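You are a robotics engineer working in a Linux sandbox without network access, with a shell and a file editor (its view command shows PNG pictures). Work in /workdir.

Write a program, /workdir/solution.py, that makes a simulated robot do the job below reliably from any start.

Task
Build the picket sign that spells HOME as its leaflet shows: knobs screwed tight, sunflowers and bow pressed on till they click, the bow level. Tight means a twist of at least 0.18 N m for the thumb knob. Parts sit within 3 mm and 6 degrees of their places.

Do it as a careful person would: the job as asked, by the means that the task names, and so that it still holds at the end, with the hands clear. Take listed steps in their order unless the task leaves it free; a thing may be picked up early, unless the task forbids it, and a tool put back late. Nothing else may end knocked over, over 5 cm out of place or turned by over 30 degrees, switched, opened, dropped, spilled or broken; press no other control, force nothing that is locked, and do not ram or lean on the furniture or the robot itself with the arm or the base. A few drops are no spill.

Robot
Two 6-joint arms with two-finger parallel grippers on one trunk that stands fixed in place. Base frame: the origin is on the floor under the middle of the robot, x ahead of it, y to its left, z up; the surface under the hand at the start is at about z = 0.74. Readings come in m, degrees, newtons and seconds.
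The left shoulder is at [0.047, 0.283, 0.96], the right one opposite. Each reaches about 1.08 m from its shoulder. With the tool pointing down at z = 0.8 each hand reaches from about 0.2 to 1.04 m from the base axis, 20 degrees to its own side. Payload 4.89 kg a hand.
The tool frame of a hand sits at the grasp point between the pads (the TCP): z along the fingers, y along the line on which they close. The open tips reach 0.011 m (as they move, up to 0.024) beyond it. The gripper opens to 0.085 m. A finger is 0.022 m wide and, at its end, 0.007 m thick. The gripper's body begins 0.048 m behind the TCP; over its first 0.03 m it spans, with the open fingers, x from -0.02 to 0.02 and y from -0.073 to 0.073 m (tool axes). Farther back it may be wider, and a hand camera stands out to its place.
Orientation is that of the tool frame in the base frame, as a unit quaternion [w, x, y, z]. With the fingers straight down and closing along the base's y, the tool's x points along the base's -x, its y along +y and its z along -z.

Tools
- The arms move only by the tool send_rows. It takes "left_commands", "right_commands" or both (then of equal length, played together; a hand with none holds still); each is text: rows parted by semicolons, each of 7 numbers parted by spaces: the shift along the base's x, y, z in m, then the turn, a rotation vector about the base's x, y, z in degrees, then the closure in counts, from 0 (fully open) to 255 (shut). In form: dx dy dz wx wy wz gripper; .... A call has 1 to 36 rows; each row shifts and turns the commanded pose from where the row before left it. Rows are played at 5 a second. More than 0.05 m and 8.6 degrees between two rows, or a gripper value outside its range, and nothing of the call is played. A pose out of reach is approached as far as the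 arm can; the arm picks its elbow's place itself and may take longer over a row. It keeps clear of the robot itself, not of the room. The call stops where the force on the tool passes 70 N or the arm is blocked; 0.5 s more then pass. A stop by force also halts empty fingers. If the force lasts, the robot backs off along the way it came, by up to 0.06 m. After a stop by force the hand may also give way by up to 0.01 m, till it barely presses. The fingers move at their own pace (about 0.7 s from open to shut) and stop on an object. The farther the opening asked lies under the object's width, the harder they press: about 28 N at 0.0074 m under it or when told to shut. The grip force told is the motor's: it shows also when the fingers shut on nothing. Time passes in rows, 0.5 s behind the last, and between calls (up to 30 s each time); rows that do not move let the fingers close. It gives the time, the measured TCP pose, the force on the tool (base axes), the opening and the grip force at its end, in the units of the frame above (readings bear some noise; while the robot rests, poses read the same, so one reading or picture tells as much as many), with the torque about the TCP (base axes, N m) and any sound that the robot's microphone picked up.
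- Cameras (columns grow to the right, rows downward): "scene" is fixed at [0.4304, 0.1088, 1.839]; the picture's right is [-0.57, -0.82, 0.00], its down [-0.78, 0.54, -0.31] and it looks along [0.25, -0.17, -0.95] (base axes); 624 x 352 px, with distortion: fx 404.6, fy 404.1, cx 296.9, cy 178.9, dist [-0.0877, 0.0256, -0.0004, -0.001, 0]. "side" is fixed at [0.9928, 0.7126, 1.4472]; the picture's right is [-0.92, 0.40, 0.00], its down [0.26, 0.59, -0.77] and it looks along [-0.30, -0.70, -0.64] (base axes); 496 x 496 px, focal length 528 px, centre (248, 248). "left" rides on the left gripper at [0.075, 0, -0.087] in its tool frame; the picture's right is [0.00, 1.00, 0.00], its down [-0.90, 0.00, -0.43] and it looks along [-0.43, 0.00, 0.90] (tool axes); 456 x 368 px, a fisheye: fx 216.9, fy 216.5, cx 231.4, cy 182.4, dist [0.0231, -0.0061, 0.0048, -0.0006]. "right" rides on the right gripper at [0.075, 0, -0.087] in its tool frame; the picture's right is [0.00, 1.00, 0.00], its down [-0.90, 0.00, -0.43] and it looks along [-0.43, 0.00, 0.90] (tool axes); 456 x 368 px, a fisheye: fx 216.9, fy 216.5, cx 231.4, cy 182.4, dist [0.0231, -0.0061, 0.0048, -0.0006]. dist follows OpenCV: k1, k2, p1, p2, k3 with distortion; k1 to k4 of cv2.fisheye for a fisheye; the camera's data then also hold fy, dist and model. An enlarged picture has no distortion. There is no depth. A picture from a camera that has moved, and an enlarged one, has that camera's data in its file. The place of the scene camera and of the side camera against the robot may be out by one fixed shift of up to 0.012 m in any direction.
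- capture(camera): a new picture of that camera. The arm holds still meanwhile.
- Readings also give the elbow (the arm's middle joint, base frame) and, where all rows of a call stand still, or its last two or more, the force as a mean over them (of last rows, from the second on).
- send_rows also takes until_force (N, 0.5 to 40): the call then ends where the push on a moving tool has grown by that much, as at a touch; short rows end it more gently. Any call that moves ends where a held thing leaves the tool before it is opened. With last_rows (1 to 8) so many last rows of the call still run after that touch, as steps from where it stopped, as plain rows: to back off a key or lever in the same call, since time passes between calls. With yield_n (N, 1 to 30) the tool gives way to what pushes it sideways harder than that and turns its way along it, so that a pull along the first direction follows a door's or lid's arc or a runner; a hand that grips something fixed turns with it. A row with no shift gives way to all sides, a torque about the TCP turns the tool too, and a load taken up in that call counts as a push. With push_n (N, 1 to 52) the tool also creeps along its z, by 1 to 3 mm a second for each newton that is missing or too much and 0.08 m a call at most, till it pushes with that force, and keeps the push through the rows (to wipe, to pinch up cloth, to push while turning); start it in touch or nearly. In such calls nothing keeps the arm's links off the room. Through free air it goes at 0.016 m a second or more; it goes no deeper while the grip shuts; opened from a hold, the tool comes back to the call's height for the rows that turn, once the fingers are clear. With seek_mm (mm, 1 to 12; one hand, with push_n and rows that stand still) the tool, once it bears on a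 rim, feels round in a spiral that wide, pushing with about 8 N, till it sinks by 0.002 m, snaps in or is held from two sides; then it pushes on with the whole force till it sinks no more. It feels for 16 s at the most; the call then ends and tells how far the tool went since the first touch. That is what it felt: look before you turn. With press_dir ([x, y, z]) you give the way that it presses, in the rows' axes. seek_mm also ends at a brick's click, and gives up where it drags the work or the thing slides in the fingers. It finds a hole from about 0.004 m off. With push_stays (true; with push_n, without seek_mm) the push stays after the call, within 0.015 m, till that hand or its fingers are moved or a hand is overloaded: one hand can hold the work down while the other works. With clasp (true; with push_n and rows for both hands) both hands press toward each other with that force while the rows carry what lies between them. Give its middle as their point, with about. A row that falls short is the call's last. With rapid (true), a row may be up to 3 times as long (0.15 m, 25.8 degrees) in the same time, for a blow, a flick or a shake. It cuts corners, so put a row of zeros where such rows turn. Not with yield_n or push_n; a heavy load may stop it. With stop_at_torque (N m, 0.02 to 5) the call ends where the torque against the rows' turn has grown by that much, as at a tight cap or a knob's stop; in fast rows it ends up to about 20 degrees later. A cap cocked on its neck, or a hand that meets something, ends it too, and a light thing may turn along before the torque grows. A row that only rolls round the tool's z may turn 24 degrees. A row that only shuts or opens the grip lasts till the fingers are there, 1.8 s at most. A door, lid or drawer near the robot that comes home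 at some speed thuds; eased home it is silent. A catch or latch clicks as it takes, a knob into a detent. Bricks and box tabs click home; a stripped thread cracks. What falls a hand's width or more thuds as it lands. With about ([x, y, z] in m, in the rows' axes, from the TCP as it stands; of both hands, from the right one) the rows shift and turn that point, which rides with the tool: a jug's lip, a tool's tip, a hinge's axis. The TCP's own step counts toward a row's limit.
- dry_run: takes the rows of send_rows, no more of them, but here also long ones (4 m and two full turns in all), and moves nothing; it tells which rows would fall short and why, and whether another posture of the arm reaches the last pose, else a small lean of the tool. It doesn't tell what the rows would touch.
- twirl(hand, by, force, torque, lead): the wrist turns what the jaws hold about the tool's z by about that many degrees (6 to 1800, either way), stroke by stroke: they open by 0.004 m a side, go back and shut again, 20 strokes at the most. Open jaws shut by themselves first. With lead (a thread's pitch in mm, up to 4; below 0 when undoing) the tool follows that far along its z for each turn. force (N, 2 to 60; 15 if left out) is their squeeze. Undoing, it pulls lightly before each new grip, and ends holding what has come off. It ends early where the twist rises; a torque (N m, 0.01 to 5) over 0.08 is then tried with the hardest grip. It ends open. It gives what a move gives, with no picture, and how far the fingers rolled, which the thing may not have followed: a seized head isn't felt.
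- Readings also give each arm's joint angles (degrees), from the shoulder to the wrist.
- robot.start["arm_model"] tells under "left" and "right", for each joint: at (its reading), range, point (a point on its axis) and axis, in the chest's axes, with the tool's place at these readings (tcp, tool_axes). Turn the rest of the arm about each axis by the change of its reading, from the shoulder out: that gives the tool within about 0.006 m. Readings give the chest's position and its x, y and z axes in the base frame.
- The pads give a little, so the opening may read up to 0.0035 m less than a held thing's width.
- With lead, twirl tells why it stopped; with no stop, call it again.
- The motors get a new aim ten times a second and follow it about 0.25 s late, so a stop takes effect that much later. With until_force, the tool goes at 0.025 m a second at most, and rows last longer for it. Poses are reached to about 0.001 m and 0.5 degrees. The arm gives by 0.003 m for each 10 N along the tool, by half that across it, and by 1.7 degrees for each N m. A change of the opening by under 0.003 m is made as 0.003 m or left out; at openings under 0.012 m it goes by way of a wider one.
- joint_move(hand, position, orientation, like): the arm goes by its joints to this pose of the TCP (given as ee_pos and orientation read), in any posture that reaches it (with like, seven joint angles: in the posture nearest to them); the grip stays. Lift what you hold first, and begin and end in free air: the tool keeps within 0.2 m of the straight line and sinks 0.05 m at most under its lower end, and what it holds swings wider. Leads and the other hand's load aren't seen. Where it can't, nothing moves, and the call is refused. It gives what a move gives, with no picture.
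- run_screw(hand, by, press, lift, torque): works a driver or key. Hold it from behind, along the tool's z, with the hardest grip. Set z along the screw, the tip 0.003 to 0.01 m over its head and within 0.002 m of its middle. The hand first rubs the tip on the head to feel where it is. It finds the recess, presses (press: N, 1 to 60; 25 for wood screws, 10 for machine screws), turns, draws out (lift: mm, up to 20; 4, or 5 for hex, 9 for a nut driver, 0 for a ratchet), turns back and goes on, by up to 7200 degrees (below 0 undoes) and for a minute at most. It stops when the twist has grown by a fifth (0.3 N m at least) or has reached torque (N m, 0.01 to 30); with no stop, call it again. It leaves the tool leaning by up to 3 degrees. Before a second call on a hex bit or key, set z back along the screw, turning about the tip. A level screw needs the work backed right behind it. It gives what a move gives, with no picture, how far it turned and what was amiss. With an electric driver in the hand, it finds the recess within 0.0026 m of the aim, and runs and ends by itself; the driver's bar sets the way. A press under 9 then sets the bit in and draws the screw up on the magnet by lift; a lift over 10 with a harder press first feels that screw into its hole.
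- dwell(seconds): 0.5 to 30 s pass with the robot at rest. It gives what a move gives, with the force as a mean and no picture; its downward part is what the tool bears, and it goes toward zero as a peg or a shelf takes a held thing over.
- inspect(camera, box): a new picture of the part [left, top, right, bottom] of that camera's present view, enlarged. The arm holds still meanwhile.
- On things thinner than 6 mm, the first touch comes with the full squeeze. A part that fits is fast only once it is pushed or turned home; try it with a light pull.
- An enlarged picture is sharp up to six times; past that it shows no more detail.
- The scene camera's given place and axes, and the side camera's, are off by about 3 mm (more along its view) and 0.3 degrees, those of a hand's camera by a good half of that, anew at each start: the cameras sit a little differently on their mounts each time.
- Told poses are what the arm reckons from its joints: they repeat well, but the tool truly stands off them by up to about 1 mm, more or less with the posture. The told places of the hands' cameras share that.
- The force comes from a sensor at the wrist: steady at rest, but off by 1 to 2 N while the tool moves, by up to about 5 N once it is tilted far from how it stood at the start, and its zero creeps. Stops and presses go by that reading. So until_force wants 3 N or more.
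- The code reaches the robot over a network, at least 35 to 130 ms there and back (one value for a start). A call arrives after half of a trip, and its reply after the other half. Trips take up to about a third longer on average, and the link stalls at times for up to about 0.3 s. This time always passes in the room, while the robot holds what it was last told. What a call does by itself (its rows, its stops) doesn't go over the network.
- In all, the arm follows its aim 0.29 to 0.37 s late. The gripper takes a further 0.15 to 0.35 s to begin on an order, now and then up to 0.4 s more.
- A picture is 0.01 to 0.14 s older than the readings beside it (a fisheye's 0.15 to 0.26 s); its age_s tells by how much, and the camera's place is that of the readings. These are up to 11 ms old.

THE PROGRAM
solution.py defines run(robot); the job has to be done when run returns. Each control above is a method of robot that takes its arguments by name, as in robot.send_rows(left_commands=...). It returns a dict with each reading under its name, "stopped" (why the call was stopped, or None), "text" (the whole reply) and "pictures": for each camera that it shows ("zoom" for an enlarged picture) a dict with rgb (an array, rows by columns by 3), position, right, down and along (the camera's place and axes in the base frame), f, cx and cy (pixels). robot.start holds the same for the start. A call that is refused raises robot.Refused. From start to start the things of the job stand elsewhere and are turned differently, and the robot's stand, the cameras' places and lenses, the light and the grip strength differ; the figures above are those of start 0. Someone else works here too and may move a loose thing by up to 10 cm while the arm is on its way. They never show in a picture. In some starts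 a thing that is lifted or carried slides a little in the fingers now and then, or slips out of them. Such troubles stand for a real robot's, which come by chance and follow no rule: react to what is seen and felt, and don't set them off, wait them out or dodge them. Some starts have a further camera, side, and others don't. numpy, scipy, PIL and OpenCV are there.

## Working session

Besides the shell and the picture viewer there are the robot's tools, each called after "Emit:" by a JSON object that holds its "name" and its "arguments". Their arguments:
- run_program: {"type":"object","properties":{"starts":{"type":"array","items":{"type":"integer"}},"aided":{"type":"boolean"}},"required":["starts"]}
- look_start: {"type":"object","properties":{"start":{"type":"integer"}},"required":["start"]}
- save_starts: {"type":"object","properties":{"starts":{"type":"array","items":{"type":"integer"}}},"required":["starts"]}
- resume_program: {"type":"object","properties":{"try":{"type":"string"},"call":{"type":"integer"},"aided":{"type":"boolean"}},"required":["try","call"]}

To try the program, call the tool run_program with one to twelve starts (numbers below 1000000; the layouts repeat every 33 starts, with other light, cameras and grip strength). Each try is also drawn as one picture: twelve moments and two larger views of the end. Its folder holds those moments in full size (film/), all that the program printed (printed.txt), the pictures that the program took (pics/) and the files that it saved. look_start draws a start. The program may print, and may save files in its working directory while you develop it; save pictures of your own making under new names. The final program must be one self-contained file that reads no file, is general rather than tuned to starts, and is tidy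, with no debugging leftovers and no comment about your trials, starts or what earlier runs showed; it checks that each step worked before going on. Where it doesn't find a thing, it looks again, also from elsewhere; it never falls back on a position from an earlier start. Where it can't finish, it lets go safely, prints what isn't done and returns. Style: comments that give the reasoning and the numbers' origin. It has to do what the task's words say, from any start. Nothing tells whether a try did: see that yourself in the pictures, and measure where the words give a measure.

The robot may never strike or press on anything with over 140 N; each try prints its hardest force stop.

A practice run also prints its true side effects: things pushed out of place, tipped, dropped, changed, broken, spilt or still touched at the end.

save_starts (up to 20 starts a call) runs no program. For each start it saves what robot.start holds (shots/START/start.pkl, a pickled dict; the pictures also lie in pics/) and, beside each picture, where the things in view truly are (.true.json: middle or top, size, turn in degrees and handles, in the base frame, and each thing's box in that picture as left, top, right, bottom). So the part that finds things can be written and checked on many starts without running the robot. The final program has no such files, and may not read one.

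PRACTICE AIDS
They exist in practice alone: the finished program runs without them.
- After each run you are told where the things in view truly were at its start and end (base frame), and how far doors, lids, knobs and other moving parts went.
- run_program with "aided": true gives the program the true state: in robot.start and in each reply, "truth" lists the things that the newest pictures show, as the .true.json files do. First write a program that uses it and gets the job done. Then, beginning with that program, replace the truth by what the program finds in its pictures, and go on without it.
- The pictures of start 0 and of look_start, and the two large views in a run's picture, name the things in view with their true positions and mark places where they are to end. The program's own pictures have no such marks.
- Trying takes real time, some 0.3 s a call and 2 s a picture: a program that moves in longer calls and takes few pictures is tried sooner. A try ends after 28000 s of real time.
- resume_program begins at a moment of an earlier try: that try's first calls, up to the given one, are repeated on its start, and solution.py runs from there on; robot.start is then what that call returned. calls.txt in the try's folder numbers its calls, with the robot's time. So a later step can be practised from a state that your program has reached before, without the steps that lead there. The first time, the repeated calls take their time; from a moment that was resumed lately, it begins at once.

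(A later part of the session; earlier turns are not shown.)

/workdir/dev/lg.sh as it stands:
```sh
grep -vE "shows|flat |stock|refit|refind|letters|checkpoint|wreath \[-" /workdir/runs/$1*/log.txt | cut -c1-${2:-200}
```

```bash
cd /workdir && cat src/60_scene.py; cat src/20_models.py
```

```text
# ---------------------------------------------------------------- what lies where

CARRY_Z = 0.865  # TCP height on the way: what is held passes 25 mm over the tallest part
WIDE = (12, 9, 6, 4, 3, 2, 2, 1.4, 1, 1)  # search widths (mm) from a rough guess
CLOSE = (3, 2, 1.4, 1, 1)  # and from a good one
FINE = (1.4, 1, 0.7, 0.5, 0.5)  # and in a close-up
FLAT = (15, 15, 6, 0.2, 0.2, 20)  # spreads of a part that lies flat
FREE = (15, 15, 15, 25, 25, 20)  # and of one that leans on something


class Unfinished(Exception):
    """The job can't go on; the text says why."""


class Dropped(Exception):
    """The carried part has left the jaws."""


def coverage(view, part, others=()):
    """The share of the part's place in a picture that has the part's colours."""
    spread = np.random.default_rng(0)
    corners = part.model.solids[0].corners
    pairs = corners[spread.integers(len(corners), size=(400, 2))]
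    share = spread.random((400, 1))
    points = pairs[:, 0] * share + pairs[:, 1] * (1 - share)
    points = carry(part.pose, 0.9 * points + 0.1 * corners.mean(0))
    pixels = view.project(points)
    seen = view.inside(pixels) & ~view.blocked(points, view.gripper + list(others))
    if np.count_nonzero(seen) < 20:
        return 0.0
    columns, rows = np.round(pixels[seen]).astype(int).T
    classes = colour_classes(view.paint[rows, columns])
    return float(np.any([classes[name] for name in FOOTPRINTS[part.kind][0]], 0).mean())


def face_colours(views, pose, height, half=24):
    """A plaque's face as the pictures show it, at a millimetre a cell."""
    steps = np.arange(-half, half + 1)
    points = carry(pose, np.stack(np.broadcast_arrays(steps[:, None], steps[None], height), -1) * MM)
    return np.mean([cv2.remap(view.paint, view.project(points).astype(np.float32), None,
                              cv2.INTER_LINEAR) for view in views], 0)


def read_plaque(views, pose):
    """Which plaque this is and which way is up: the name and the pose turned to match."""
    turns = [pose @ frame(axes=rot_z(turn)) for turn in (0, 90, 180, 270)]
    leafy = colour_classes(face_colours(views, pose, 22))
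    if np.mean(leafy['leaf'] | leafy['green']) > 0.25:
        # The post is bare wood, the only thing on the wreath that is redder than the board's shade.
        spot = frame((POST_X * MM, 0, 0))
        redness = [face_colours(views, turned @ spot, POST_SHOULDER, 4)[..., 0].mean()
                   for turned in turns]
        note('      wreath', np.array(redness))  #DEV
        return 'wreath', turns[int(np.argmax(redness))]
    scores = {}
    for letter, corners in LETTERS.items():
        stencil = np.zeros((43, 43), np.float32)
        cv2.fillPoly(stencil, [np.round((np.array(corners)[:, ::-1] + 21) * 2).astype(np.int32)], 1,
                     shift=1)
        for index, turned in enumerate(turns):
            face = face_colours(views, turned, 16)[..., 2]
            scores[letter, index] = cv2.matchTemplate(face, stencil, cv2.TM_CCOEFF_NORMED).max()
    letter, index = max(scores, key=scores.get)
    note('      letters', {l: round(float(max(v for k, v in scores.items() if k[0] == l)), 2) for l in LETTERS})  #DEV
    return (letter, turns[index]) if scores[letter, index] > 0.5 else ('plaque', pose)


class Scene:
    """The robot's picture of the table, and the looking and travelling that keep it true."""

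    def __init__(self, robot):
        self.robot = robot
        self.arms = [Arm(robot, 'left'), Arm(robot, 'right')]
        self.room, self.back = None, None
        self.loose, self.mounted = [], []
        self.load = None

    def others(self, part=None):
        """The bodies of everything but this part."""
        parts = [self.back] + self.loose + self.mounted
        return [body for other in parts if other is not part for body in other.bodies]

    # ---- getting about

    @staticmethod
    def berth(arm):
        """Where an arm waits: drawn back, and as far to its side as the room allows."""
        return arm.nearest(frame([0.42, 0.52 * arm.sense, 1.02], DOWN))

    def park(self, arm):
        if np.linalg.norm((arm.pose - self.berth(arm))[:3, 3]) > 0.02:
            self.go(arm, self.berth(arm))

    def off_leaflet(self, arm, pose):
        points = hand_at(pose, arm.opening)
        if self.load and self.load.arm is arm:
            points = np.vstack([points, carry(pose @ self.load.hold, self.load.part.model.corners)])
        return clearance(points, self.room.leaflet if self.room else [])

    def standoff(self, arm, pose, margin=0.02):
        """A pose to look from: this one, drawn back till it is in reach and off the leaflet."""
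        pose = arm.nearest(pose)
        for _ in range(40):
            if self.off_leaflet(arm, pose) > margin:
                break
            pose = arm.nearest(shifted(pose, -0.01 * self.room.leaflet[0][1][:3, 0]))
        return pose

    def go(self, arm, goal):
        """Up to the carrying height, across and down; round the leaflet's front if it is near."""
        start, end = (arm.nearest(shifted(pose, UP * max(0, CARRY_Z - pose[2, 3])))
                      for pose in (arm.pose, goal))
        route = [start, end]
        if min(self.off_leaflet(arm, pose) for pose in arm.path(start, end, 0.02)) < 0.012:
            foot = self.room.leaflet[0][1]
            # 0.13 m in front of the foot, the hand and its camera can spin freely.
            route[1:1] = [arm.nearest(shifted(pose, -foot[:3, 0] * max(
                0, carry(inverse(foot), pose[:3, 3])[0] + 0.13))) for pose in (start, end)]
        stopped = arm.move(*route, goal)
        self.mind_load(arm, stopped)
        if stopped:
            raise Unfinished(f'the {arm.side} arm met something on its way')

    def mind_load(self, arm, stopped):
        """Jaws that have shut farther have lost their part; after a stop they get time to."""
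        if self.load and self.load.arm is arm:
            if stopped:
                arm.wait(4)
            if self.load.lost():
                raise Dropped

    def travel(self, arm, goal):
        """Bring one arm to a pose, with the other one out of its way."""
        self.park(self.arms[arm is self.arms[0]])
        self.go(arm, goal)

    def arm_for(self, part):
        return self.arms[int(part.middle[1] < self.back.pose[1, 3])]

    # ---- finding the parts

    def sweep(self, x, spin):
        """Whole pictures from along the table, each arm taking its half."""
        views = []
        for arm in self.arms:
            own = []
            for out in np.array([0.08, 0.27, 0.46]) * arm.sense - 0.04:
                self.travel(arm, arm.nearest(frame([x, out, 1.03], rot_z(spin * arm.sense) @ DOWN)))
                own.append(arm.picture())
                if self.room is None:
                    arm.bound = max(arm.bound, Room(own).bound(arm.sense))
            views += own
        return views

    def survey(self):
        """Find the fixed things and all parts that aren't mounted yet."""
        views = []
        for attempt in range(3):
            # First from over the middle; then from the near edge, where the floor is no backdrop.
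            near = self.room.table[:, 0].min() if self.room else 0.45
            views += self.sweep(*[(0.72, 90), (near + 0.05, 0), (near + 0.2, 0)][attempt])
            if self.room is None:
                room = Room(views)
                if room.board is None or (not room.leaflet and attempt < 2):
                    continue
                self.room = room
            if self.take_stock(views):
                return
        if self.back is None:
            raise Unfinished("the sign's back wasn't found")

    def take_stock(self, views):
        """List the loose parts; tells whether the kit is complete."""
        plan = Plan(views, self.room.table.min(0), self.room.table.max(0), 0.002, room=self.room)
        for part in self.mounted + [self.back] * bool(self.mounted):
            plan.open &= ~plan.area(part.surround(0.004))
        self.loose, complete = [], True
        for kind, count in KIT.items():
            count -= sum(part.kind == kind for part in self.mounted) + (kind == 'back' and bool(self.mounted))
            matches = plan.search(kind, count) if count else []
            complete &= len(matches) == count
            note('  stock', kind, [(round(float(s), 2), (p[:2] * 1000).round().tolist(), float(h)) for s, p, h in matches])  #DEV
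            for _, place, turn in matches:
                part = Part(kind, frame(place - UP * TOPS[kind] * MM, rot_z(turn)))
                if kind == 'back':
                    self.back = part
                else:
                    self.loose.append(part)
        return complete

    def calibrate(self, arm):
        """Fit the camera's mount and the back's pose to views from all round the back."""
        views = []
        bearing = arm.posture(frame(self.back.middle, DOWN))[2]
        for spin, pitch in ((0, 0), (75, 0), (150, 0), (0, 20), (-75, 0), (-150, 0)):
            axes = rot_z(spin + bearing) @ rot([0, pitch, 0]) @ DOWN
            pose = frame(self.back.middle - 0.13 * axes[:, 2], axes)
            self.travel(arm, self.standoff(arm, pose))
            views.append(arm.picture(self.back.surround(0.01)))
        pose = fit_pose(BACK, self.back.pose, views, WIDE[:5], FLAT).pose
        arm.mount, pose = fit_mount(BACK, pose, views, FACE_Z)
        # The brass hanger marks the sign's top: it is yellower than the board on the other side.
        ends = alike(pose, BARE_PLAQUE)
        blues = [np.mean([view.paint[tuple(np.round(pixel[::-1]).astype(int))][1] for view in views
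                          for pixel in view.project(carry(end, HANGER)) if view.inside(pixel)])
                 for end in ends]
        self.back.pose = ends[int(np.argmin(blues))]
        note('calibrated', arm.side, arm.mount[:3, 3] * 1000, rotvec(arm.mount[:3, :3]), show(self.back.pose), np.array(blues), [round(fit_pose(BACK, pose, [v], (1,), (.01,) * 6).share, 2) for v in views])  #DEV

    def refind(self, part, view):
        """Search a wide picture for a part, which someone may have moved by up to 0.1 m."""
        half = 0.115 + part.model.radius
        plan = Plan([view], part.middle[:2] - half, part.middle[:2] + half, 0.0015, room=self.room)
        for other in [self.back] + self.loose + self.mounted:
            if other is not part and set(FOOTPRINTS[other.kind][0]) & set(FOOTPRINTS[part.kind][0]):
                plan.open &= ~plan.area(carry(other.pose, other.model.corners), 0.003)
        matches = plan.search(part.kind, 1)
        note('    refind', [(round(float(s), 2), ((p - part.middle)[:2] * 1000).round().tolist(), float(h)) for s, p, h in matches])  #DEV
        for _, place, turn in matches:
            part.name = part.kind
            part.pose = frame(place - UP * TOPS[part.kind] * MM, rot_z(turn))
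        return bool(matches)

    def locate(self, part, arm=None):
        """Measure a loose part's pose from three sides; gives the pictures, or None if it's gone."""
        arm = arm or self.arm_for(part)
        if arm.opening < 0.06:
            arm.aim_jaws(FULL_OPENING)
        self.travel(arm, self.standoff(arm, frame(part.middle + [0, 0, 0.16], DOWN)))
        wide = arm.picture()
        if not self.refind(part, wide):
            return None
        views, height = [wide], max(0.1, part.model.radius)
        for offset in ([-0.04, 0.06 * arm.sense, height], [0.04, -0.06 * arm.sense, height]):
            self.travel(arm, self.standoff(arm, frame(part.middle + offset, DOWN)))
            views.append(arm.picture(part.surround(0.012)))
        fit = self.best_pose(part, views)
        if part.kind == 'plaque':
            part.name, part.pose = read_plaque(views[1:], fit.pose)
            fit = self.best_pose(part, views, [part.pose])
        part.pose = fit.pose
        there = all(self.shows(view, part) for view in views[1:])
        note('  located', part.name, show(part.pose), 'share %.2f' % fit.share, 'views', views[0].number)  #DEV
        return views if there else None

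    def shows(self, view, part):
        """Whether the part's colours and edges are where it is believed to be."""
        others = self.others(part)
        covered = coverage(view, part, others)
        share = fit_pose(part.model, part.pose, [view], (1.4,), (0.1,) * 6, others).share
        note('      shows', view.number, 'covered %.2f share %.2f' % (covered, share))  #DEV
        return covered > 0.15 and share > 0.22

    def best_pose(self, part, views, guesses=None):
        """The part's pose: flat, unless a leaning one fits clearly better."""
        model, others = part.model, self.others(part)
        if guesses is None:
            guesses = [part.pose]
            if part.kind == 'plaque':  # nearly square, so the colour search may have it crosswise
                guesses.append(part.pose @ frame(axes=rot_z(90)))
        level = [frame(guess[:3, 3], rot(swing(guess[:3, 2], UP)) @ guess[:3, :3]) for guess in guesses]
        flat = max((fit_pose(model, guess, views, WIDE, FLAT, others) for guess in level),
                   key=lambda fit: fit.share)
        middle = frame(model.middle)
        lean = 40 if model.period == ROUND else 10
        guesses = guesses + [flat.pose @ middle @ frame(axes=rot(lean * way)) @ inverse(middle)
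                             for way in np.vstack([np.eye(3)[:2], -np.eye(3)[:2]])
                             if part.kind != 'rail' or way[0]]
        spread = FREE if part.kind != 'rail' else FREE[:4] + (0.5, 20)  # a rail's roll hardly shows
        free = max((fit_pose(model, guess, views, WIDE, spread, others) for guess in guesses),
                   key=lambda fit: fit.share)
        note('      flat %.2f' % flat.share, show(flat.pose), 'free %.2f' % free.share, show(free.pose))  #DEV
        return flat if free.share < flat.share + 0.05 or tilt(free.pose) < 1.5 else free


# ---------------------------------------------------------------- the kit
# Sizes are in mm, measured in close-up pictures of the parts. Each part's frame has its origin in
# the middle of its underside, z out of the sign's face and x toward the sign's top (the ring).

BRIGHT, DARK = np.ones(3) / 3 ** 0.5, -np.ones(3) / 3 ** 0.5


class Layer:
    """Shapes of one colour: solids (their joint silhouette counts) or flat outlines.

    shade is the colour step from outside to inside, or None where it has to be learnt from the
    picture. reach gives the search widths (mm) at which the layer is of use: small details need a
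    narrow search, and rough outlines would spoil one.
    """

    def __init__(self, shapes, shade=None, reach=(0, 99), weight=1.0, hidden_by=()):
        self.shapes, self.shade, self.reach = shapes, shade, np.array(reach) * MM
        self.weight, self.hidden_by = weight, hidden_by


class Model:
    """A part: its body, the layers by which it is seen, and the turn after which it repeats."""

    def __init__(self, solids, layers, period=360):
        self.solids, self.layers, self.period = solids, layers, period
        self.corners = np.vstack([solid.corners for solid in solids])
        self.middle = (self.corners.min(0) + self.corners.max(0)) / 2
        self.radius = np.linalg.norm(self.corners - self.middle, axis=1).max()

    def at(self, pose):
        return [(solid, pose) for solid in self.solids]


ROUND = 0  # the period of a part that looks the same at every turn

# The back's origin lies on its face. The outer columns are threaded studs, the inner ones pegs.
ROWS = (-62.0, 62.0)
COLUMNS = (99.0, 33.0, -33.0, -99.0)
PEG_TOP = 26.0
PEGS = [turned([(2.95, 0), (2.95, PEG_TOP - 1.4), (1.9, PEG_TOP)], x, y, 16)
        for x in ROWS for y in COLUMNS]
PEG_ENDS = [ring(1.95, PEG_TOP, x, y, 16) for x in ROWS for y in COLUMNS]
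PANEL = prism(oblong(-84.7, 84.7, -144.5, 144.5), -14, 0)
BACK = Model([PANEL] + PEGS, [Layer([PANEL], weight=0.5, hidden_by=PEGS), Layer(PEGS, reach=(0, 3)),
                              Layer(PEG_ENDS, reach=(0, 0.7))])
HANGER = ring(11.5, -7, 98)

PLANK = 9.0  # thickness of pickets and rails
BOSS_TOP = 16.0
PICKET_OUTLINE = [(-94.8, -25.9), (91.9, -25.9), (117.9, 0), (91.9, 25.9), (-94.8, 25.9)]
SLAT = prism(PICKET_OUTLINE, 0, PLANK)
BOSS = prism(oblong(-7.8, 7.8, -7.8, 7.8), PLANK, BOSS_TOP - 0.6)
PICKET = Model([SLAT, BOSS], [Layer([SLAT], weight=0.5), Layer([BOSS], reach=(0, 2)),
                              Layer([ring(3.4, PLANK, x) for x in ROWS], DARK, (0, 3), 3)])

RAIL_OUTLINE = oblong(-12.9, 12.9, -134.9, 134.9)
BAR = prism(RAIL_OUTLINE, 0, PLANK)
RAIL = Model([BAR], [Layer([BAR], weight=0.5),
                     Layer([ring(3.4, PLANK, 0, y) for y in COLUMNS], DARK, (0, 3), 3)], 180)

KNOB_SOLIDS = [turned([(13.6, 5.3), (13.6, 15.9), (9, 17.3), (3, 18)]), turned([(9, 0), (9, 5.3)])]
KNOB = Model(KNOB_SOLIDS, [Layer(KNOB_SOLIDS)], ROUND)

# The petals' jagged rim only gives the sunflower's rough place; its dark heart gives the exact one.
PETALS = turned([(15.5, 13), (16.5, 17.6)])
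HEART = turned([(8.45, 17), (5.9, 19.9), (2, 21)])
STALK = turned([(9.2, 0), (9.2, 12)])
SUNFLOWER = Model([turned([(9.2, 11), (18.5, 15), (17, 19)]), HEART, STALK],
                  [Layer([PETALS], reach=(2, 99), weight=0.3), Layer([HEART], reach=(0, 4)),
                   Layer([STALK], reach=(0, 2), hidden_by=[turned([(19, 11), (19, 19)])])], ROUND)

PLATE_OUTLINE = oblong(-27.85, 27.85, -24.85, 24.85)
PLATE = prism(PLATE_OUTLINE, 0, 14)
LETTERS = {
    'H': [(21, 17), (21, 10), (3.5, 10), (3.5, -10), (21, -10), (21, -17), (-21, -17), (-21, -10),
          (-3.5, -10), (-3.5, 10), (-21, 10), (-21, 17)],
    'M': [(21, 17), (21, 10), (2.5, 0), (21, -10), (21, -17), (-21, -17), (-21, -10), (7, -10),
          (-11, 0), (7, 10), (-21, 10), (-21, 17)],
    'E': [(21, 17), (21, -14), (14, -14), (14, 10), (3.5, 10), (3.5, -9.5), (-3.5, -9.5),
          (-3.5, 10), (-14, 10), (-14, -14), (-21, -14), (-21, 17)],
}
POST_X, POST_SHOULDER, POST_TOP = 18.0, 25.7, 32.0
GARLAND = turned([(23, 14), (23, 20), (19, 24)], -1)
POST = [turned([(5.95, POST_SHOULDER - 0.8), (5.95, POST_SHOULDER)], POST_X),
        turned([(2.85, POST_SHOULDER), (2.85, 30.5), (2.1, POST_TOP)], POST_X, count=16)]
WREATH = Model([PLATE, GARLAND] + POST,
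               [Layer([PLATE], hidden_by=[GARLAND] + POST), Layer(POST, reach=(0, 2), weight=2)])
BARE_PLAQUE = Model([PLATE], [Layer([PLATE])], 180)


def letter_plaque(letter):
    face = Layer([outline(LETTERS[letter], 16.2)], BRIGHT, (0, 2))
    return Model([PLATE, prism(oblong(-21, 21, -17, 17), 14, 16)], [Layer([PLATE]), face],
                 180 if letter == 'H' else 360)


LOBE = [(2.8, 5), (7.4, 16.7), (7.3, 19.7), (5.9, 21.8), (3.6, 22.9)]
BOW_SOLIDS = [turned([(5.7, 0), (5.7, 11.7)])] + [
    prism([(flip * x, side * y) for x, y in LOBE for flip in (1, -1)], 0, 10.4) for side in (1, -1)]
BOW = Model(BOW_SOLIDS, [Layer(BOW_SOLIDS)], 180)

MODELS = {'back': BACK, 'white picket': PICKET, 'green picket': PICKET, 'rail': RAIL, 'knob': KNOB,
          'sunflower': SUNFLOWER, 'plaque': BARE_PLAQUE, 'wreath': WREATH, 'bow': BOW,
          **{letter: letter_plaque(letter) for letter in LETTERS}}
```

```bash
cd /workdir && ls runs/014_start10 | grep -v "\.pkl" ; dev/lg.sh 014_start10 170 | tail -20; tail -30 runs/014_start10/full.txt | cut -c1-250
```

```text
calls.txt
film
film.png
full.txt
log.txt
pics
printed.txt
solution.py
  plan direct right spin 180 pitch 0 offset 0 open 68 cost 2.1 goal [ 687.6 -113.4  763. ] tilt 0.0 head 0.16
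    gripped 0.0521 hold [-0.1  0.2 22.9] tilt 179.9 head -0.25
    in hand 59 shift [ 0.15 -0.12 -0.21] turn [-0.06 -0.13  0.12] share 0.90 w 0.0521
    DROPPED at [ 687.1 -221.7  842.4] tilt 0.8 head -43.05 273.8
  located green picket [ 670.  -257.8  765.8] tilt 7.7 head -59.18 share 0.90 views 60
  plan direct right spin 0 pitch 0 offset 0 open 68 cost 2.3 goal [ 687.6 -113.4  763. ] tilt 0.0 head 0.16
    gripped 0.0521 hold [-0.1 -0.3 22.7] tilt 180.0 head 179.94
    in hand 65 shift [ 0.01 -0.06 -0.04] turn [-0.02 -0.05  0.26] share 0.94 w 0.0521
    in hand 66 shift [-0.11 -0.    0.01] turn [-0.03 -0.08 -0.07] share 0.83 w 0.0521
    sign [67] [-0.32 -0.24 -0.04] turn -0.01 share 0.88 289
    host 68 [-0.11 -0.2   0.  ] share 0.77 99
    down: height 0.0 off [-0.27  0.2 ] force [ 0.1 -0.3  1.8] True
    sign [69] [ 0.48 -0.22 -0.2 ] turn -0.06 share 0.84 450
    check 70 [-0.97 -0.06 -0.01] turn 0.37 share 0.81 free [-0.95 -0.07 -0.1 ] share 0.82
STEP 4 rail (62.0, 0, 9.0) t 328.9
  located rail [850.3 -15.  757.1] tilt 0.0 head 0.05 share 0.55 views 72
  plan direct right spin 270 pitch 0 offset 0 open 42 cost 1.3 goal [749.5 -14.7 772. ] tilt 0.0 head 0.09
    gripped 0.026 hold [-0.1 -0.  25.4] tilt 179.7 head 89.69
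    in hand 77 shift [ 0.78 -0.02 -0.21] turn [0.   0.14 0.08] share 0.47 w 0.026
    DROPPED at [850.5 -14.  787.7] tilt 0.4 head 0.07 364.5
    view 73
    l 342.1 [828.  -49.4 897.1] f [-0.4 -0.4  0. ] tq [ 0.04 -0.01  0.  ] w 0.0849 
    view 74
      flat 0.55 [850.3 -15.  757.1] tilt 0.0 head 0.05 free 0.55 [850.4 -15.  757.1] tilt 0.1 head 0.05
      shows 73 covered 0.96 share 0.62
      shows 74 covered 0.95 share 0.71
  located rail [850.3 -15.  757.1] tilt 0.0 head 0.05 share 0.55 views 72
  plan direct right spin 270 pitch 0 offset 0 open 42 cost 1.3 goal [749.5 -14.7 772. ] tilt 0.0 head 0.09
    l 347.7 [ 419.6  520.3 1019.9] f [-0.4  0.3 -0.6] tq [ 0.04 -0.01  0.  ] w 0.0849 
    r 353.0 [850.6 -15.2 828. ] f [0.9 0.  0.6] tq [0.01 0.08 0.01] w 0.0425 
    view 75
      shows 75 covered 0.98 share 0.57
    refit [850.3 -14.9 757. ] tilt 0.1 head 0.10
    r 354.4 [850.9 -15.5 810.1] f [ 0.8 -0.4  0.9] tq [0.06 0.11 0.03] w 0.0425 
    r 355.5 [850.  -15.  810.4] f [ 0.5 -0.3  1. ] tq [0.04 0.05 0.02] w 0.0425 
    r 356.6 [850.  -14.9 809.1] f [ 0.4 -0.3  1.1] tq [0.04 0.05 0.02] w 0.0425 
    r 359.3 [850.2 -14.7 782.3] f [ 0.5 -0.2  1.2] tq [0.03 0.05 0.03] w 0.0425 
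    r 360.4 [850.2 -14.7 782.4] f [ 0.4 -0.2  0.8] tq [0.02 0.06 0.02] w 0.0425 
    view 76
      shows 76 covered 0.92 share 0.51
    refit [850.2 -14.9 757.2] tilt 0.2 head 0.15
    r 361.8 [850.2 -14.7 782.3] f [0.4 0.  1.3] tq [0.01 0.06 0.02] w 0.0425 
    r 363.3 [850.3 -14.8 782.6] f [ 0.5 -0.   1.2] tq [-0.07  0.05  0.01] w 0.026 
    gripped 0.026 hold [-0.1 -0.  25.4] tilt 179.7 head 89.69
    view 77
    in hand 77 shift [ 0.78 -0.02 -0.21] turn [0.   0.14 0.08] share 0.47 w 0.026
    r 364.5 [850.6 -14.8 812.9] f [ 0.2 -0.2  0.5] tq [0.02 0.02 0.01] w 0.017 
    DROPPED at [850.5 -14.  787.7] tilt 0.4 head 0.07 364.5
    r 365.1 [850.5 -14.8 812.7] f [ 0.3 -0.2  0.5] tq [0.03 0.04 0.  ] w 0.0 {'stopped': 'stopped in row 1 (right hand): the held thing left the tool; the commanded pose is now the measured one', 'stopped in row 1 (right hand)': 'the held thing left 
    r 370.0 [ 419.7 -517.3 1020.3] f [-0.1 -0.5  0.9] tq [0.   0.05 0.  ] w 0.0 
```

```bash
cd /workdir && dev/lg.sh 014_start0 200 | grep -vE "in hand|located|gripped" | head -230
```

```text
calibrated right [ 76.34  -0.97 -88.21] [-19.95 -20.05  88.46] [686.8 -14.5 763. ] tilt 0.1 head 0.03 [-0.1   0.03] [0.45, 0.51, 0.48, 0.63, 0.48, 0.6]
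calibrated left [ 74.19   0.   -84.82] [-19.99 -20.09  88.38] [687.2 -15.1 763. ] tilt 0.1 head 0.10 [-0.12 -0.01] [0.53, 0.55, 0.62, 0.72, 0.64, 0.52]
STEP 0 white picket (0, 99.0, 0) t 86.7
  plan direct left spin 0 pitch 0 offset 0 open 68 cost 0.7 goal [687.1  83.9 762.9] tilt 0.1 head 0.10
    sign [25] [ 0.09 -0.05 -0.01] turn 0.02 share 0.54 167
    host 26 [-0.03 -0.35  0.  ] share 0.81 100
    down: height 0.4 off [ 0.62 -0.16] force [ 0.5 -0.2  0.5] True
    sign [27] [-0.07  0.02 -0.05] turn -0.07 share 0.46 202
    check 28 [ 0.5  -0.23  0.07] turn 0.09 share 0.77 free [ 0.5  -0.23  0.67] share 0.85
STEP 1 green picket (0, 33.0, 0) t 140.4
  plan direct left spin 0 pitch 0 offset 0 open 68 cost 1.8 goal [687.2  17.8 763. ] tilt 0.0 head 0.05
    sign [37] [ 0.19 -0.01  0.03] turn -0.05 share 0.60 127
    host 38 [ 0.02 -0.5   0.  ] share 0.66 100
    down: height 0.3 off [0.13 0.08] force [ 0.4 -0.5  0.4] True
    sign [39] [-0.26 -0.17  0.08] turn 0.07 share 0.72 367
    check 40 [ 0.27 -0.12  0.01] turn -0.31 share 0.85 free [ 0.28 -0.12  0.17] share 0.77
STEP 2 white picket (0, -33.0, 0) t 189.6
  plan direct right spin 0 pitch 0 offset 0 open 68 cost 1.7 goal [687.2 -48.3 763. ] tilt 0.0 head 0.07
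    sign [49] [-0.08  0.83  0.07] turn -0.15 share 0.67 238
    host 50 [ 0.04 -0.04  0.  ] share 0.65 98
    down: height 0.6 off [0.49 0.12] force [-0.3 -0.4  1.1] True
    sign [51] [-0.08  0.34  0.13] turn 0.13 share 0.65 416
    check 52 [0.37 0.12 0.06] turn 0.03 share 0.64 free [ 0.34 -0.14  1.21] share 0.85
STEP 3 green picket (0, -99.0, 0) t 241.3
  plan direct right spin 0 pitch 0 offset 0 open 68 cost 1.5 goal [ 687.1 -113.2  763. ] tilt 0.0 head 0.05
    sign [61] [ 0.06 -0.18  0.06] turn 0.06 share 0.68 359
    host 62 [-0.08  0.04  0.  ] share 0.69 99
    down: height 0.6 off [ 0.44 -0.3 ] force [-0.4 -0.7  0.7] True
    sign [63] [-0.16 -0.37  0.12] turn -0.11 share 0.65 611
    check 64 [0.69 0.08 0.05] turn 0.11 share 0.62 free [ 0.64 -0.11  0.78] share 0.70
STEP 4 rail (62.0, 0, 9.0) t 295.4
  plan direct right spin 270 pitch 0 offset 0 open 42 cost 1.3 goal [748.9 -14.7 772. ] tilt 0.0 head -0.01
    sign [73] [-0.25 -0.33  0.25] turn -0.03 share 0.79 448
    host 74 [0.02 0.39 0.  ] share 0.78 55
    down: height 0.7 off [-0.06 -0.28] force [-0.4 -0.7  0.6] True
    sign [75] [ 0.14 -0.07  0.41] turn 0.02 share 0.71 659
    check 76 [-0.12  1.66  0.01] turn 0.08 share 0.49 free [-0.07  1.68  0.24] share 0.52
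STEP 5 rail (-62.0, 0, 9.0) t 354.6
  plan direct left spin 270 pitch 0 offset 0 open 42 cost 1.3 goal [624.8 -15.1 772. ] tilt 0.0 head -0.01
    sign [85] [ 0.6  -0.05  0.25] turn 0.08 share 0.74 499
    host 86 [-0.37  0.32  0.  ] share 0.87 57
    down: height 0.5 off [ 0.63 -0.13] force [0.5 0.2 0.5] True
    sign [87] [-0.17  0.    0.25] turn -0.05 share 0.81 745
    check 88 [ 0.37  1.12 -0.  ] turn 0.08 share 0.59 free [ 0.38  1.1  -0.07] share 0.59
STEP 6 knob (62.0, 99.0, 18.0) t 409.3
  plan direct left spin 0 pitch 0 offset 0 open 43 cost 0.0 goal [749.2  83.8 781. ] tilt 0.0 head 0.02
    sign [97] [ 0.5  -0.03 -0.07] turn 0.02 share 0.83 637
    host 98 [-0.31 -0.06 -0.  ] share 0.68 53
    down: height 6.4 off [-0.09 -0.08] force [-0.1 -0.7  0.6] True
    twirl: height 3.6 off [-0.59  0.72] force [ 0.6  -0.6  -0.04] {'fingers rolled': 1070.0, 'strokes': 7}
    twirl: height 1.6 off [-0.79  0.92] force [ 0.44 -0.53  0.03] {'fingers rolled': 900.0, 'strokes': 6}
    twirl: height 0.5 off [-0.79  1.52] force [ 0.75 -0.71 -0.18] {'stopped': 'the twist at the wrist rose to the torque asked for', 'fingers rolled': 203.0, 'strokes': 4}
    sign [99] [0.39 0.37 0.02] turn 0.25 share 0.70 845
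    check 100 [-0.57  0.33  0.  ] turn 0.52 share 0.72 free [-0.59  0.33  0.07] share 0.72
STEP 7 knob (-62.0, 99.0, 18.0) t 608.4
  plan direct left spin 0 pitch 0 offset 0 open 43 cost 0.0 goal [625.6  83.8 781. ] tilt 0.0 head 0.29
    sign [109] [-0.39  0.19  0.04] turn -0.03 share 0.78 377
    host 110 [-0.07  0.18  0.  ] share 0.69 54
    down: height 6.1 off [-0.48  0.17] force [ 1.  -0.2  0.3] True
    twirl: height 5.1 off [-0.48  0.47] force [ 0.67 -0.44 -0.2 ] {'fingers rolled': 1070.0, 'strokes': 7}
    twirl: height 4.2 off [-1.48  1.57] force [ 1.06 -0.85 -0.39] {'fingers rolled': 900.0, 'strokes': 6}
    twirl: height 4.1 off [-0.48  1.07] force [ 0.49 -0.47 -0.21] {'stopped': 'the twist at the wrist rose to the torque asked for', 'fingers rolled': 203.0, 'strokes': 4}
    sign [111] [0.05 0.97 0.01] turn -0.13 share 0.66 567
    check 112 [-0.82  0.21 -0.03] turn -0.35 share 0.71 free [-0.57  0.14 -0.58] share 0.72
STEP 8 knob (62.0, -99.0, 18.0) t 809.3
  plan direct right spin 0 pitch 0 offset 0 open 43 cost 0.0 goal [ 750.  -112.5  781. ] tilt 0.0 head 0.13
    sign [121] [-0.92  0.5   0.43] turn -0.13 share 0.63 783
    host 122 [0.24 0.29 0.  ] share 0.67 52
    down: height 6.1 off [-0.31 -0.31] force [ 0.3 -0.5  1. ] True
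    twirl: height 3.9 off [-1.21 -0.51] force [ 0.42 -0.59  0.09] {'fingers rolled': 1040.0, 'strokes': 7}
    twirl: height 3.0 off [-2.61 -0.01] force [ 1.35 -1.08 -0.51] {'fingers rolled': 900.0, 'strokes': 6}
    twirl: height 3.7 off [-2.01 -0.31] force [ 0.82 -0.3   0.51] {'stopped': 'the twist at the wrist rose to the torque asked for', 'fingers rolled': 234.0, 'strokes': 4}
    sign [123] [-0.89  0.16  0.22] turn -0.33 share 0.62 851
    check 124 [-0.02  0.26  0.  ] turn -0.50 share 0.81 free [-0.02  0.26  0.01] share 0.80
STEP 9 knob (-62.0, -99.0, 18.0) t 1025.6
  plan direct right spin 0 pitch 0 offset 0 open 43 cost 0.0 goal [ 623.4 -111.7  781. ] tilt 0.0 head -0.33
    sign [133] [0.69 0.27 0.06] turn -0.03 share 0.59 374
    host 134 [-0.14 -0.06  0.  ] share 0.66 52
    down: height 6.2 off [-0.48 -0.15] force [-0.1 -0.7  0.7] True
    twirl: height 3.6 off [-1.18  0.25] force [ 0.14 -0.64 -0.18] {'fingers rolled': 1030.0, 'strokes': 7}
    twirl: height 1.5 off [-1.78  0.25] force [ 0.1  -0.66 -0.62] {'fingers rolled': 900.0, 'strokes': 6}
    twirl: height 1.0 off [-2.08  0.65] force [ 0.54 -0.9  -0.68] {'stopped': 'the twist at the wrist rose to the torque asked for', 'fingers rolled': 229.0, 'strokes': 4}
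    sign [135] [-0.91  0.22 -0.03] turn -0.22 share 0.54 495
    check 136 [-0.41 -0.01  0.01] turn -0.49 share 0.75 free [-0.48 -0.06  0.19] share 0.74
STEP 10 sunflower (62.0, 33.0, 18.0) t 1232.7
  plan direct left spin 0 pitch 0 offset 0 open 53 cost 0.0 goal [748.1  19.8 781. ] tilt 0.0 head -0.58
    sign [145] [-0.01 -1.15  0.16] turn 0.16 share 0.73 797
    host 146 [ 0.   -0.04  0.  ] share 0.87 52
    down: height 1.4 off [-0.1  -0.23] force [0.4 0.  1. ] True
    press: height 1.2 force [-0.38  0.2   3.86] {}
    press: height 1.2 force [-0.9   0.56  5.85] {}
    press: height 1.1 force [-0.39  2.49  7.79] {}
    press: height 0.3 force [-1.47  2.97 10.16] {'heard': 'snap'}
    press: height 0.3 force [-1.45  3.53 12.11] {}
    press: height 0.2 force [-2.49  4.08 15.92] {}
    press: height 0.2 force [-3.1   4.33 17.79] {}
    press: height 0.2 force [-4.1   4.81 21.47] {}
    press: height 0.1 force [-4.73  5.15 23.31] {}
    press: height -0.0 force [-5.64  5.4  26.96] {}
    press: height -1.3 force [-4.83  5.26 26.96] {}
    press: height -2.5 force [-2.84  3.59 27.3 ] {}
    sign [147] [ 0.87 -0.24  0.15] turn -0.08 share 0.73 905
    check 148 [-0.57  0.15 -0.  ] turn -0.12 share 0.86 free [-0.53  0.16 -0.1 ] share 0.86
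STEP 11 sunflower (-62.0, 33.0, 18.0) t 1299.8
  plan direct left spin 0 pitch 0 offset 0 open 53 cost 0.0 goal [624.9  19.6 781. ] tilt 0.0 head -0.51
    sign [157] [-0.43  0.46  0.05] turn -0.01 share 0.59 351
    host 158 [-0.18  0.04 -0.  ] share 0.84 52
    down: height 2.3 off [-0.15 -0.35] force [ 0.2 -0.5  1.2] True
    press: height 2.1 force [-0.21 -0.2   4.37] {}
    press: height 2.0 force [-0.83  0.14  6.75] {}
    press: height 1.1 force [-2.31  1.46  7.83] {'heard': 'snap'}
    press: height 1.1 force [-4.72  2.98 12.01] {}
    press: height 1.1 force [-5.32  3.34 14.33] {}
    press: height 1.1 force [-6.46  3.98 18.52] {}
    press: height 1.1 force [-7.06  4.31 20.76] {}
    press: height 1.0 force [-8.11  4.7  24.91] {}
    press: height 0.6 force [-7.52  4.22 26.42] {}
    press: height -0.5 force [-6.19  3.39 26.94] {}
    press: height -2.2 force [-5.67  3.35 26.94] {}
    press: height -3.6 force [-6.35  3.31 27.1 ] {}
    sign [159] [ 0.47 -0.61  0.24] turn -0.03 share 0.67 674
    check 160 [-0.41  0.43  0.03] turn -0.06 share 0.84 free [-0.86  0.4   1.17] share 0.92
STEP 12 sunflower (62.0, -33.0, 18.0) t 1365.2
  plan direct right spin 0 pitch 0 offset 0 open 53 cost 0.0 goal [748.4 -47.7 781. ] tilt 0.0 head -0.55
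    sign [169] [-0.47  1.1   0.37] turn -0.17 share 0.61 805
    host 170 [0.2  0.18 0.  ] share 0.85 52
    down: height 1.5 off [-0.16 -0.17] force [-0.3 -0.8  0.6] True
    press: height 1.4 force [-0.69 -0.9   3.42] {}
    press: height 1.3 force [-1.06 -0.98  5.43] {}
    press: height 0.3 force [ 1.31 -0.93  6.55] {'heard': 'snap'}
    press: height 0.3 force [-2.4  -2.62  9.9 ] {}
    press: height 0.3 force [-2.99 -2.8  11.97] {}
    press: height 0.3 force [-4.11 -3.33 15.9 ] {}
    press: height 0.2 force [-2.4  -4.52 17.53] {}
    press: height 0.2 force [-3.49 -4.79 21.17] {}
    press: height 0.2 force [-4.23 -5.15 23.37] {}
    press: height -0.1 force [-5.24 -5.51 26.68] {}
    press: height -1.4 force [-4.63 -5.4  26.47] {}
    press: height -2.4 force [-3.39 -3.5  26.73] {}
    sign [171] [ 0.05 -0.06  0.36] turn 0.03 share 0.60 783
    check 172 [0.11 0.06 0.01] turn -0.07 share 0.91 free [-0.02  0.04  0.29] share 0.92
STEP 13 sunflower (-62.0, -33.0, 18.0) t 1434.9
  plan direct right spin 0 pitch 0 offset 0 open 53 cost 0.0 goal [623.9 -45.3 781. ] tilt 0.0 head -0.69
    sign [181] [ 1.   -0.    0.02] turn 0.41 share 0.47 310
    host 182 [-1.08  0.6  -0.  ] share 0.84 51
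    down: height 6.0 off [0.34 0.44] force [-0.4 -1.4 -0.3] True
    seek: height -0.7 off [-0.66  0.04] force [-2.02 -2.23  3.95] {'stopped': 'stopped in row 2 (right hand): it sank and bears again, or is held from two sides; the commanded pose is now the measured
    press: height -0.7 force [-0.27 -2.13  1.81] {}
    press: height -0.7 force [-1.32 -2.69  6.27] {}
    press: height -0.7 force [-1.93 -3.12  8.44] {}
    press: height -0.7 force [-3.09 -3.74 12.86] {}
    press: height -0.7 force [-3.65 -4.05 15.15] {}
    press: height -0.8 force [-4.8  -4.34 19.43] {}
    press: height -0.8 force [-5.45 -4.64 21.71] {}
    press: height -1.8 force [-6.1  -4.81 24.48] {}
    press: height -2.9 force [-6.2  -4.8  24.62] {}
    press: height -4.6 force [-4.34 -6.09 25.3 ] {}
    press: height -5.0 force [-3.26 -4.05 25.36] {}
    press: height -7.0 force [-3.25 -3.83 25.52] {}
    sign [183] [-0.35  0.26  0.09] turn -0.35 share 0.57 532
    check 184 [-0.28  0.17  0.03] turn -0.10 share 0.86 free [-0.69  0.14  1.  ] share 0.91
STEP 14 H (0, 99.0, 9.0) t 1492.9
  plan direct left spin 0 pitch 0 offset 0 open 66 cost 1.5 goal [688.   86.2 772. ] tilt 0.0 head -0.63
    sign [193] [-0.28 -0.84  0.11] turn 0.03 share 0.78 444
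    host 194 [-0.   -0.15  0.  ] share 0.73 160
    down: height 0.3 off [ 0.24 -0.02] force [ 0.8 -0.8  0.5] True
    sign [195] [ 0.44 -0.26  0.03] turn 0.05 share 0.73 465
    check 196 [ 0.21 -0.1   0.02] turn 0.04 share 0.97 free [ 0.17 -0.1   0.06] share 0.93
STEP 15 wreath (0, 33.0, 9.0) t 1542.5
      wreath [ 0.03 -0.47 -0.66 -0.49]
  plan direct left spin 0 pitch 0 offset 0 open 66 cost 2.3 goal [687.4  19.1 772. ] tilt 0.0 head -0.55
    sign [205] [-0.06 -0.01  0.07] turn -0.12 share 0.77 454
    host 206 [-0.21 -0.11  0.  ] share 0.82 160
    down: height 0.1 off [ 0.31 -0.28] force [ 0.9 -0.5  0.7] True
    sign [207] [0.13 0.04 0.36] turn 0.08 share 0.71 644
    check 208 [-0.01 -0.15  0.  ] turn 0.14 share 0.75 free [-0.02 -0.15  0.01] share 0.75
STEP 16 M (0, -33.0, 9.0) t 1591.5
  plan direct right spin 0 pitch 0 offset 0 open 66 cost 2.7 goal [686.8 -46.9 772. ] tilt 0.0 head -0.59
    sign [217] [-0.48  0.55  0.15] turn -0.09 share 0.55 470
    host 218 [0.1  0.38 0.  ] share 0.67 163
    down: height 0.5 off [ 0.38 -0.46] force [-0.2 -1.5 -0.2] True
    sign [219] [-0.06  0.08  0.18] turn 0.07 share 0.53 509
    check 220 [ 0.41 -0.56  0.01] turn 0.06 share 0.94 free [ 0.38 -0.56  0.09] share 0.92
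STEP 17 E (0, -99.0, 9.0) t 1649.3
  plan direct right spin 90 pitch 0 offset 0 open 72 cost 2.8 goal [ 685.5 -112.2  772. ] tilt 0.0 head -0.61
    sign [229] [0.39 0.32 0.09] turn -0.10 share 0.56 358
    host 230 [-0.15 -0.32  0.  ] share 0.74 160
    down: height 0.8 off [-0.26 -0.16] force [-0.1 -1.6  0.5] True
    sign [231] [-0.34 -0.08  0.13] turn 0.11 share 0.56 402
    check 232 [ 0.08 -0.52  0.11] turn -0.04 share 0.87 free [ 0.08 -0.69  0.59] share 0.87
STEP 18 bow (18.0, 33.0, 34.7) t 1702.3
  plan direct left spin 0 pitch 0 offset 0 open 62 cost 0.0 goal [705.   19.8 797.7] tilt 0.0 head -0.60
    sign [241] [ 0.05 -0.56  0.17] turn 0.07 share 0.61 481
    host 242 [ 0.08 -0.47 -0.  ] share 0.83 153
    down: height 0.5 off [0.78 0.04] force [ 0.2 -0.8  1.5] True
    press: height 0.4 force [-0.21 -0.56  4.53] {}
    press: height 0.2 force [ 0.27 -0.18  6.34] {}
    press: height 0.2 force [ 0.12 -1.11  8.14] {}
    press: height -0.3 force [ 0.48  0.56 11.48] {}
    press: height -0.4 force [-0.78 -0.41 13.94] {}
    press: height -0.5 force [-1.26 -0.32 15.99] {}
    press: height -1.1 force [-3.03  0.66 18.68] {'heard': 'snap'}
    press: height -1.1 force [-2.03  2.17 21.73] {}
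    press: height -1.1 force [-2.45  2.54 23.97] {}
    press: height -1.5 force [-3.3   1.97 25.67] {}
    press: height -4.2 force [-2.91  0.88 25.42] {}
    press: height -5.3 force [-2.47  2.71 26.46] {}
    sign [243] [ 0.53 -0.21  0.14] turn -0.08 share 0.68 589
    check 244 [ 0.16 -0.44 -0.  ] turn -0.72 share 0.72 free [ 0.19 -0.44 -0.06] share 0.72
```

```bash
cd /workdir && for s in 2 3; do echo == $s; dev/lg.sh 014_start$s 230 | grep -E "STEP (6|7|8|9|1[0-3]|18)|snap|twirl.*stopped|seek|DROP|blocked|search" ; dev/lg.sh 014_start$s 200 | grep -E "press" | tail -12;  done; grep -h "heard" runs/014_start*/full.txt | grep -o "'heard': '[^']*'" | sort | uniq -c; grep "seek" runs/014_start0/log.txt
```

```text
== 2
    seek: height -0.4 off [-6.36 -3.42] force [0.43 0.51 7.58] {'the right tool went since the first touch': [-0.0067, -0.0032, -0.0012]}
    sign search [-6.18 -3.68 -0.03] turn 0.82 share 0.72 544
STEP 6 knob (62.0, 99.0, 18.0) t 432.3
    twirl: height 1.4 off [-0.9   1.18] force [ 0.39  0.37 -0.73] {'stopped': 'the twist at the wrist rose to the torque asked for', 'fingers rolled': 203.0, 'strokes': 4}
STEP 7 knob (-62.0, 99.0, 18.0) t 634.3
    twirl: height 1.2 off [-1.22  0.57] force [ 0.09  0.1  -0.4 ] {'stopped': 'the twist at the wrist rose to the torque asked for', 'fingers rolled': 208.0, 'strokes': 4}
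STEP 8 knob (62.0, -99.0, 18.0) t 839.5
    twirl: height 0.1 off [-0.37 -0.15] force [-0.6   0.49  0.33] {'stopped': 'the twist at the wrist rose to the torque asked for', 'fingers rolled': 181.0, 'strokes': 4}
STEP 9 knob (-62.0, -99.0, 18.0) t 1052.5
    twirl: height 2.4 off [-1.83  1.23] force [-0.02  0.4   0.01] {'stopped': 'the twist at the wrist rose to the torque asked for', 'fingers rolled': 228.0, 'strokes': 4}
STEP 10 sunflower (62.0, 33.0, 18.0) t 1263.2
    press: height 0.4 force [-3.52  2.31 10.05] {'heard': 'snap'}
STEP 11 sunflower (-62.0, 33.0, 18.0) t 1328.0
    seek: height 1.5 off [-1.02 -0.38] force [-1.36  2.03  5.31] {'stopped': 'stopped in row 2 (left hand): it sank and bears again, or is held from two sides; the commanded pose is now the measured one', 'the left tool went since
STEP 12 sunflower (62.0, -33.0, 18.0) t 1386.8
STEP 13 sunflower (-62.0, -33.0, 18.0) t 1452.3
    press: height 0.8 force [-2.46 -1.23  7.8 ] {'heard': 'snap'}
    DROPPED at [ 924.5 -333.5  839.2] tilt 0.5 head -76.39 1706.7
STEP 18 bow (18.0, 33.0, 34.7) t 1754.8
    press: height -1.5 force [-2.28  4.31 20.71] {'heard': 'snap'}
    press: height 0.1 force [-0.04  1.7   4.24] {}
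    press: height -0.0 force [-0.53  1.91  6.41] {}
    press: height -0.1 force [-0.96  2.22  8.28] {}
    press: height -0.2 force [ 0.21  2.55 11.53] {}
    press: height -0.3 force [-2.02  3.05 13.84] {}
    press: height -0.4 force [-0.93  3.35 17.06] {}
    press: height -0.5 force [-1.19  3.61 18.95] {}
    press: height -1.5 force [-2.28  4.31 20.71] {'heard': 'snap'}
    press: height -1.6 force [-2.45  4.27 22.9 ] {}
    press: height -1.6 force [-3.34  4.77 26.49] {}
    press: height -1.6 force [-3.82  5.12 28.46] {}
    press: height -1.6 force [-4.69  5.63 31.93] {}
== 3
STEP 6 knob (62.0, 99.0, 18.0) t 382.4
    twirl: height 1.6 off [0.19 0.06] force [-0.03 -0.12 -0.48] {'stopped': 'the twist at the wrist rose to the torque asked for', 'fingers rolled': 128.0, 'strokes': 4}
STEP 7 knob (-62.0, 99.0, 18.0) t 596.5
    twirl: height 2.5 off [-0.62  0.93] force [ 0.64  0.31 -0.24] {'stopped': 'the twist at the wrist rose to the torque asked for', 'fingers rolled': 202.0, 'strokes': 4}
STEP 8 knob (62.0, -99.0, 18.0) t 803.1
    twirl: height 2.2 off [-0.04 -0.36] force [ 0.38 -0.75 -0.7 ] {'stopped': 'the twist at the wrist rose to the torque asked for', 'fingers rolled': 227.0, 'strokes': 4}
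STEP 9 knob (-62.0, -99.0, 18.0) t 1011.4
    twirl: height 1.0 off [-1.73  0.25] force [-0.08 -0.88 -0.69] {'stopped': 'the twist at the wrist rose to the torque asked for', 'fingers rolled': 253.0, 'strokes': 4}
STEP 10 sunflower (62.0, 33.0, 18.0) t 1222.8
    press: height 0.3 force [-2.29  2.03 10.23] {'heard': 'snap'}
STEP 11 sunflower (-62.0, 33.0, 18.0) t 1291.1
    press: height 0.5 force [-2.33  2.27  7.85] {'heard': 'snap'}
STEP 12 sunflower (62.0, -33.0, 18.0) t 1359.3
STEP 13 sunflower (-62.0, -33.0, 18.0) t 1426.8
    press: height 0.3 force [-0.16 -1.29  6.86] {'heard': 'snap'}
STEP 18 bow (18.0, 33.0, 34.7) t 1707.8
    press: height -1.4 force [-1.62  1.16 18.4 ] {'heard': 'snap'}
    press: height -0.0 force [1.23 0.58 3.32] {}
    press: height -0.1 force [0.34 0.55 5.63] {}
    press: height -0.2 force [0.82 1.03 7.41] {}
    press: height -0.4 force [ 0.06  1.59 11.3 ] {}
    press: height -0.5 force [ 0.39 -0.04 13.2 ] {}
    press: height -0.7 force [-0.56  1.28 16.4 ] {}
    press: height -1.4 force [-1.62  1.16 18.4 ] {'heard': 'snap'}
    press: height -1.4 force [-2.42  3.09 21.97] {}
    press: height -1.5 force [-2.13  1.17 23.75] {}
    press: height -1.8 force [-2.68  1.24 25.56] {}
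    press: height -3.1 force [-2.51  1.25 27.04] {}
    press: height -4.4 force [-2.57  1.27 27.65] {}
     28 'heard': 'snap'
    seek: height -0.7 off [-0.66  0.04] force [-2.02 -2.23  3.95] {'stopped': 'stopped in row 2 (right hand): it sank and bears again, or is held from two sides; the commanded pose is now the measured one', 'the right tool went since the first touch': [-0.0006, -0.0004, -0.0008], 'heard': 'snap', 'stopped in row 2 (right hand)': 'it sank and bears again, or is held from two sides; the commanded pose is now the measured one'}
```

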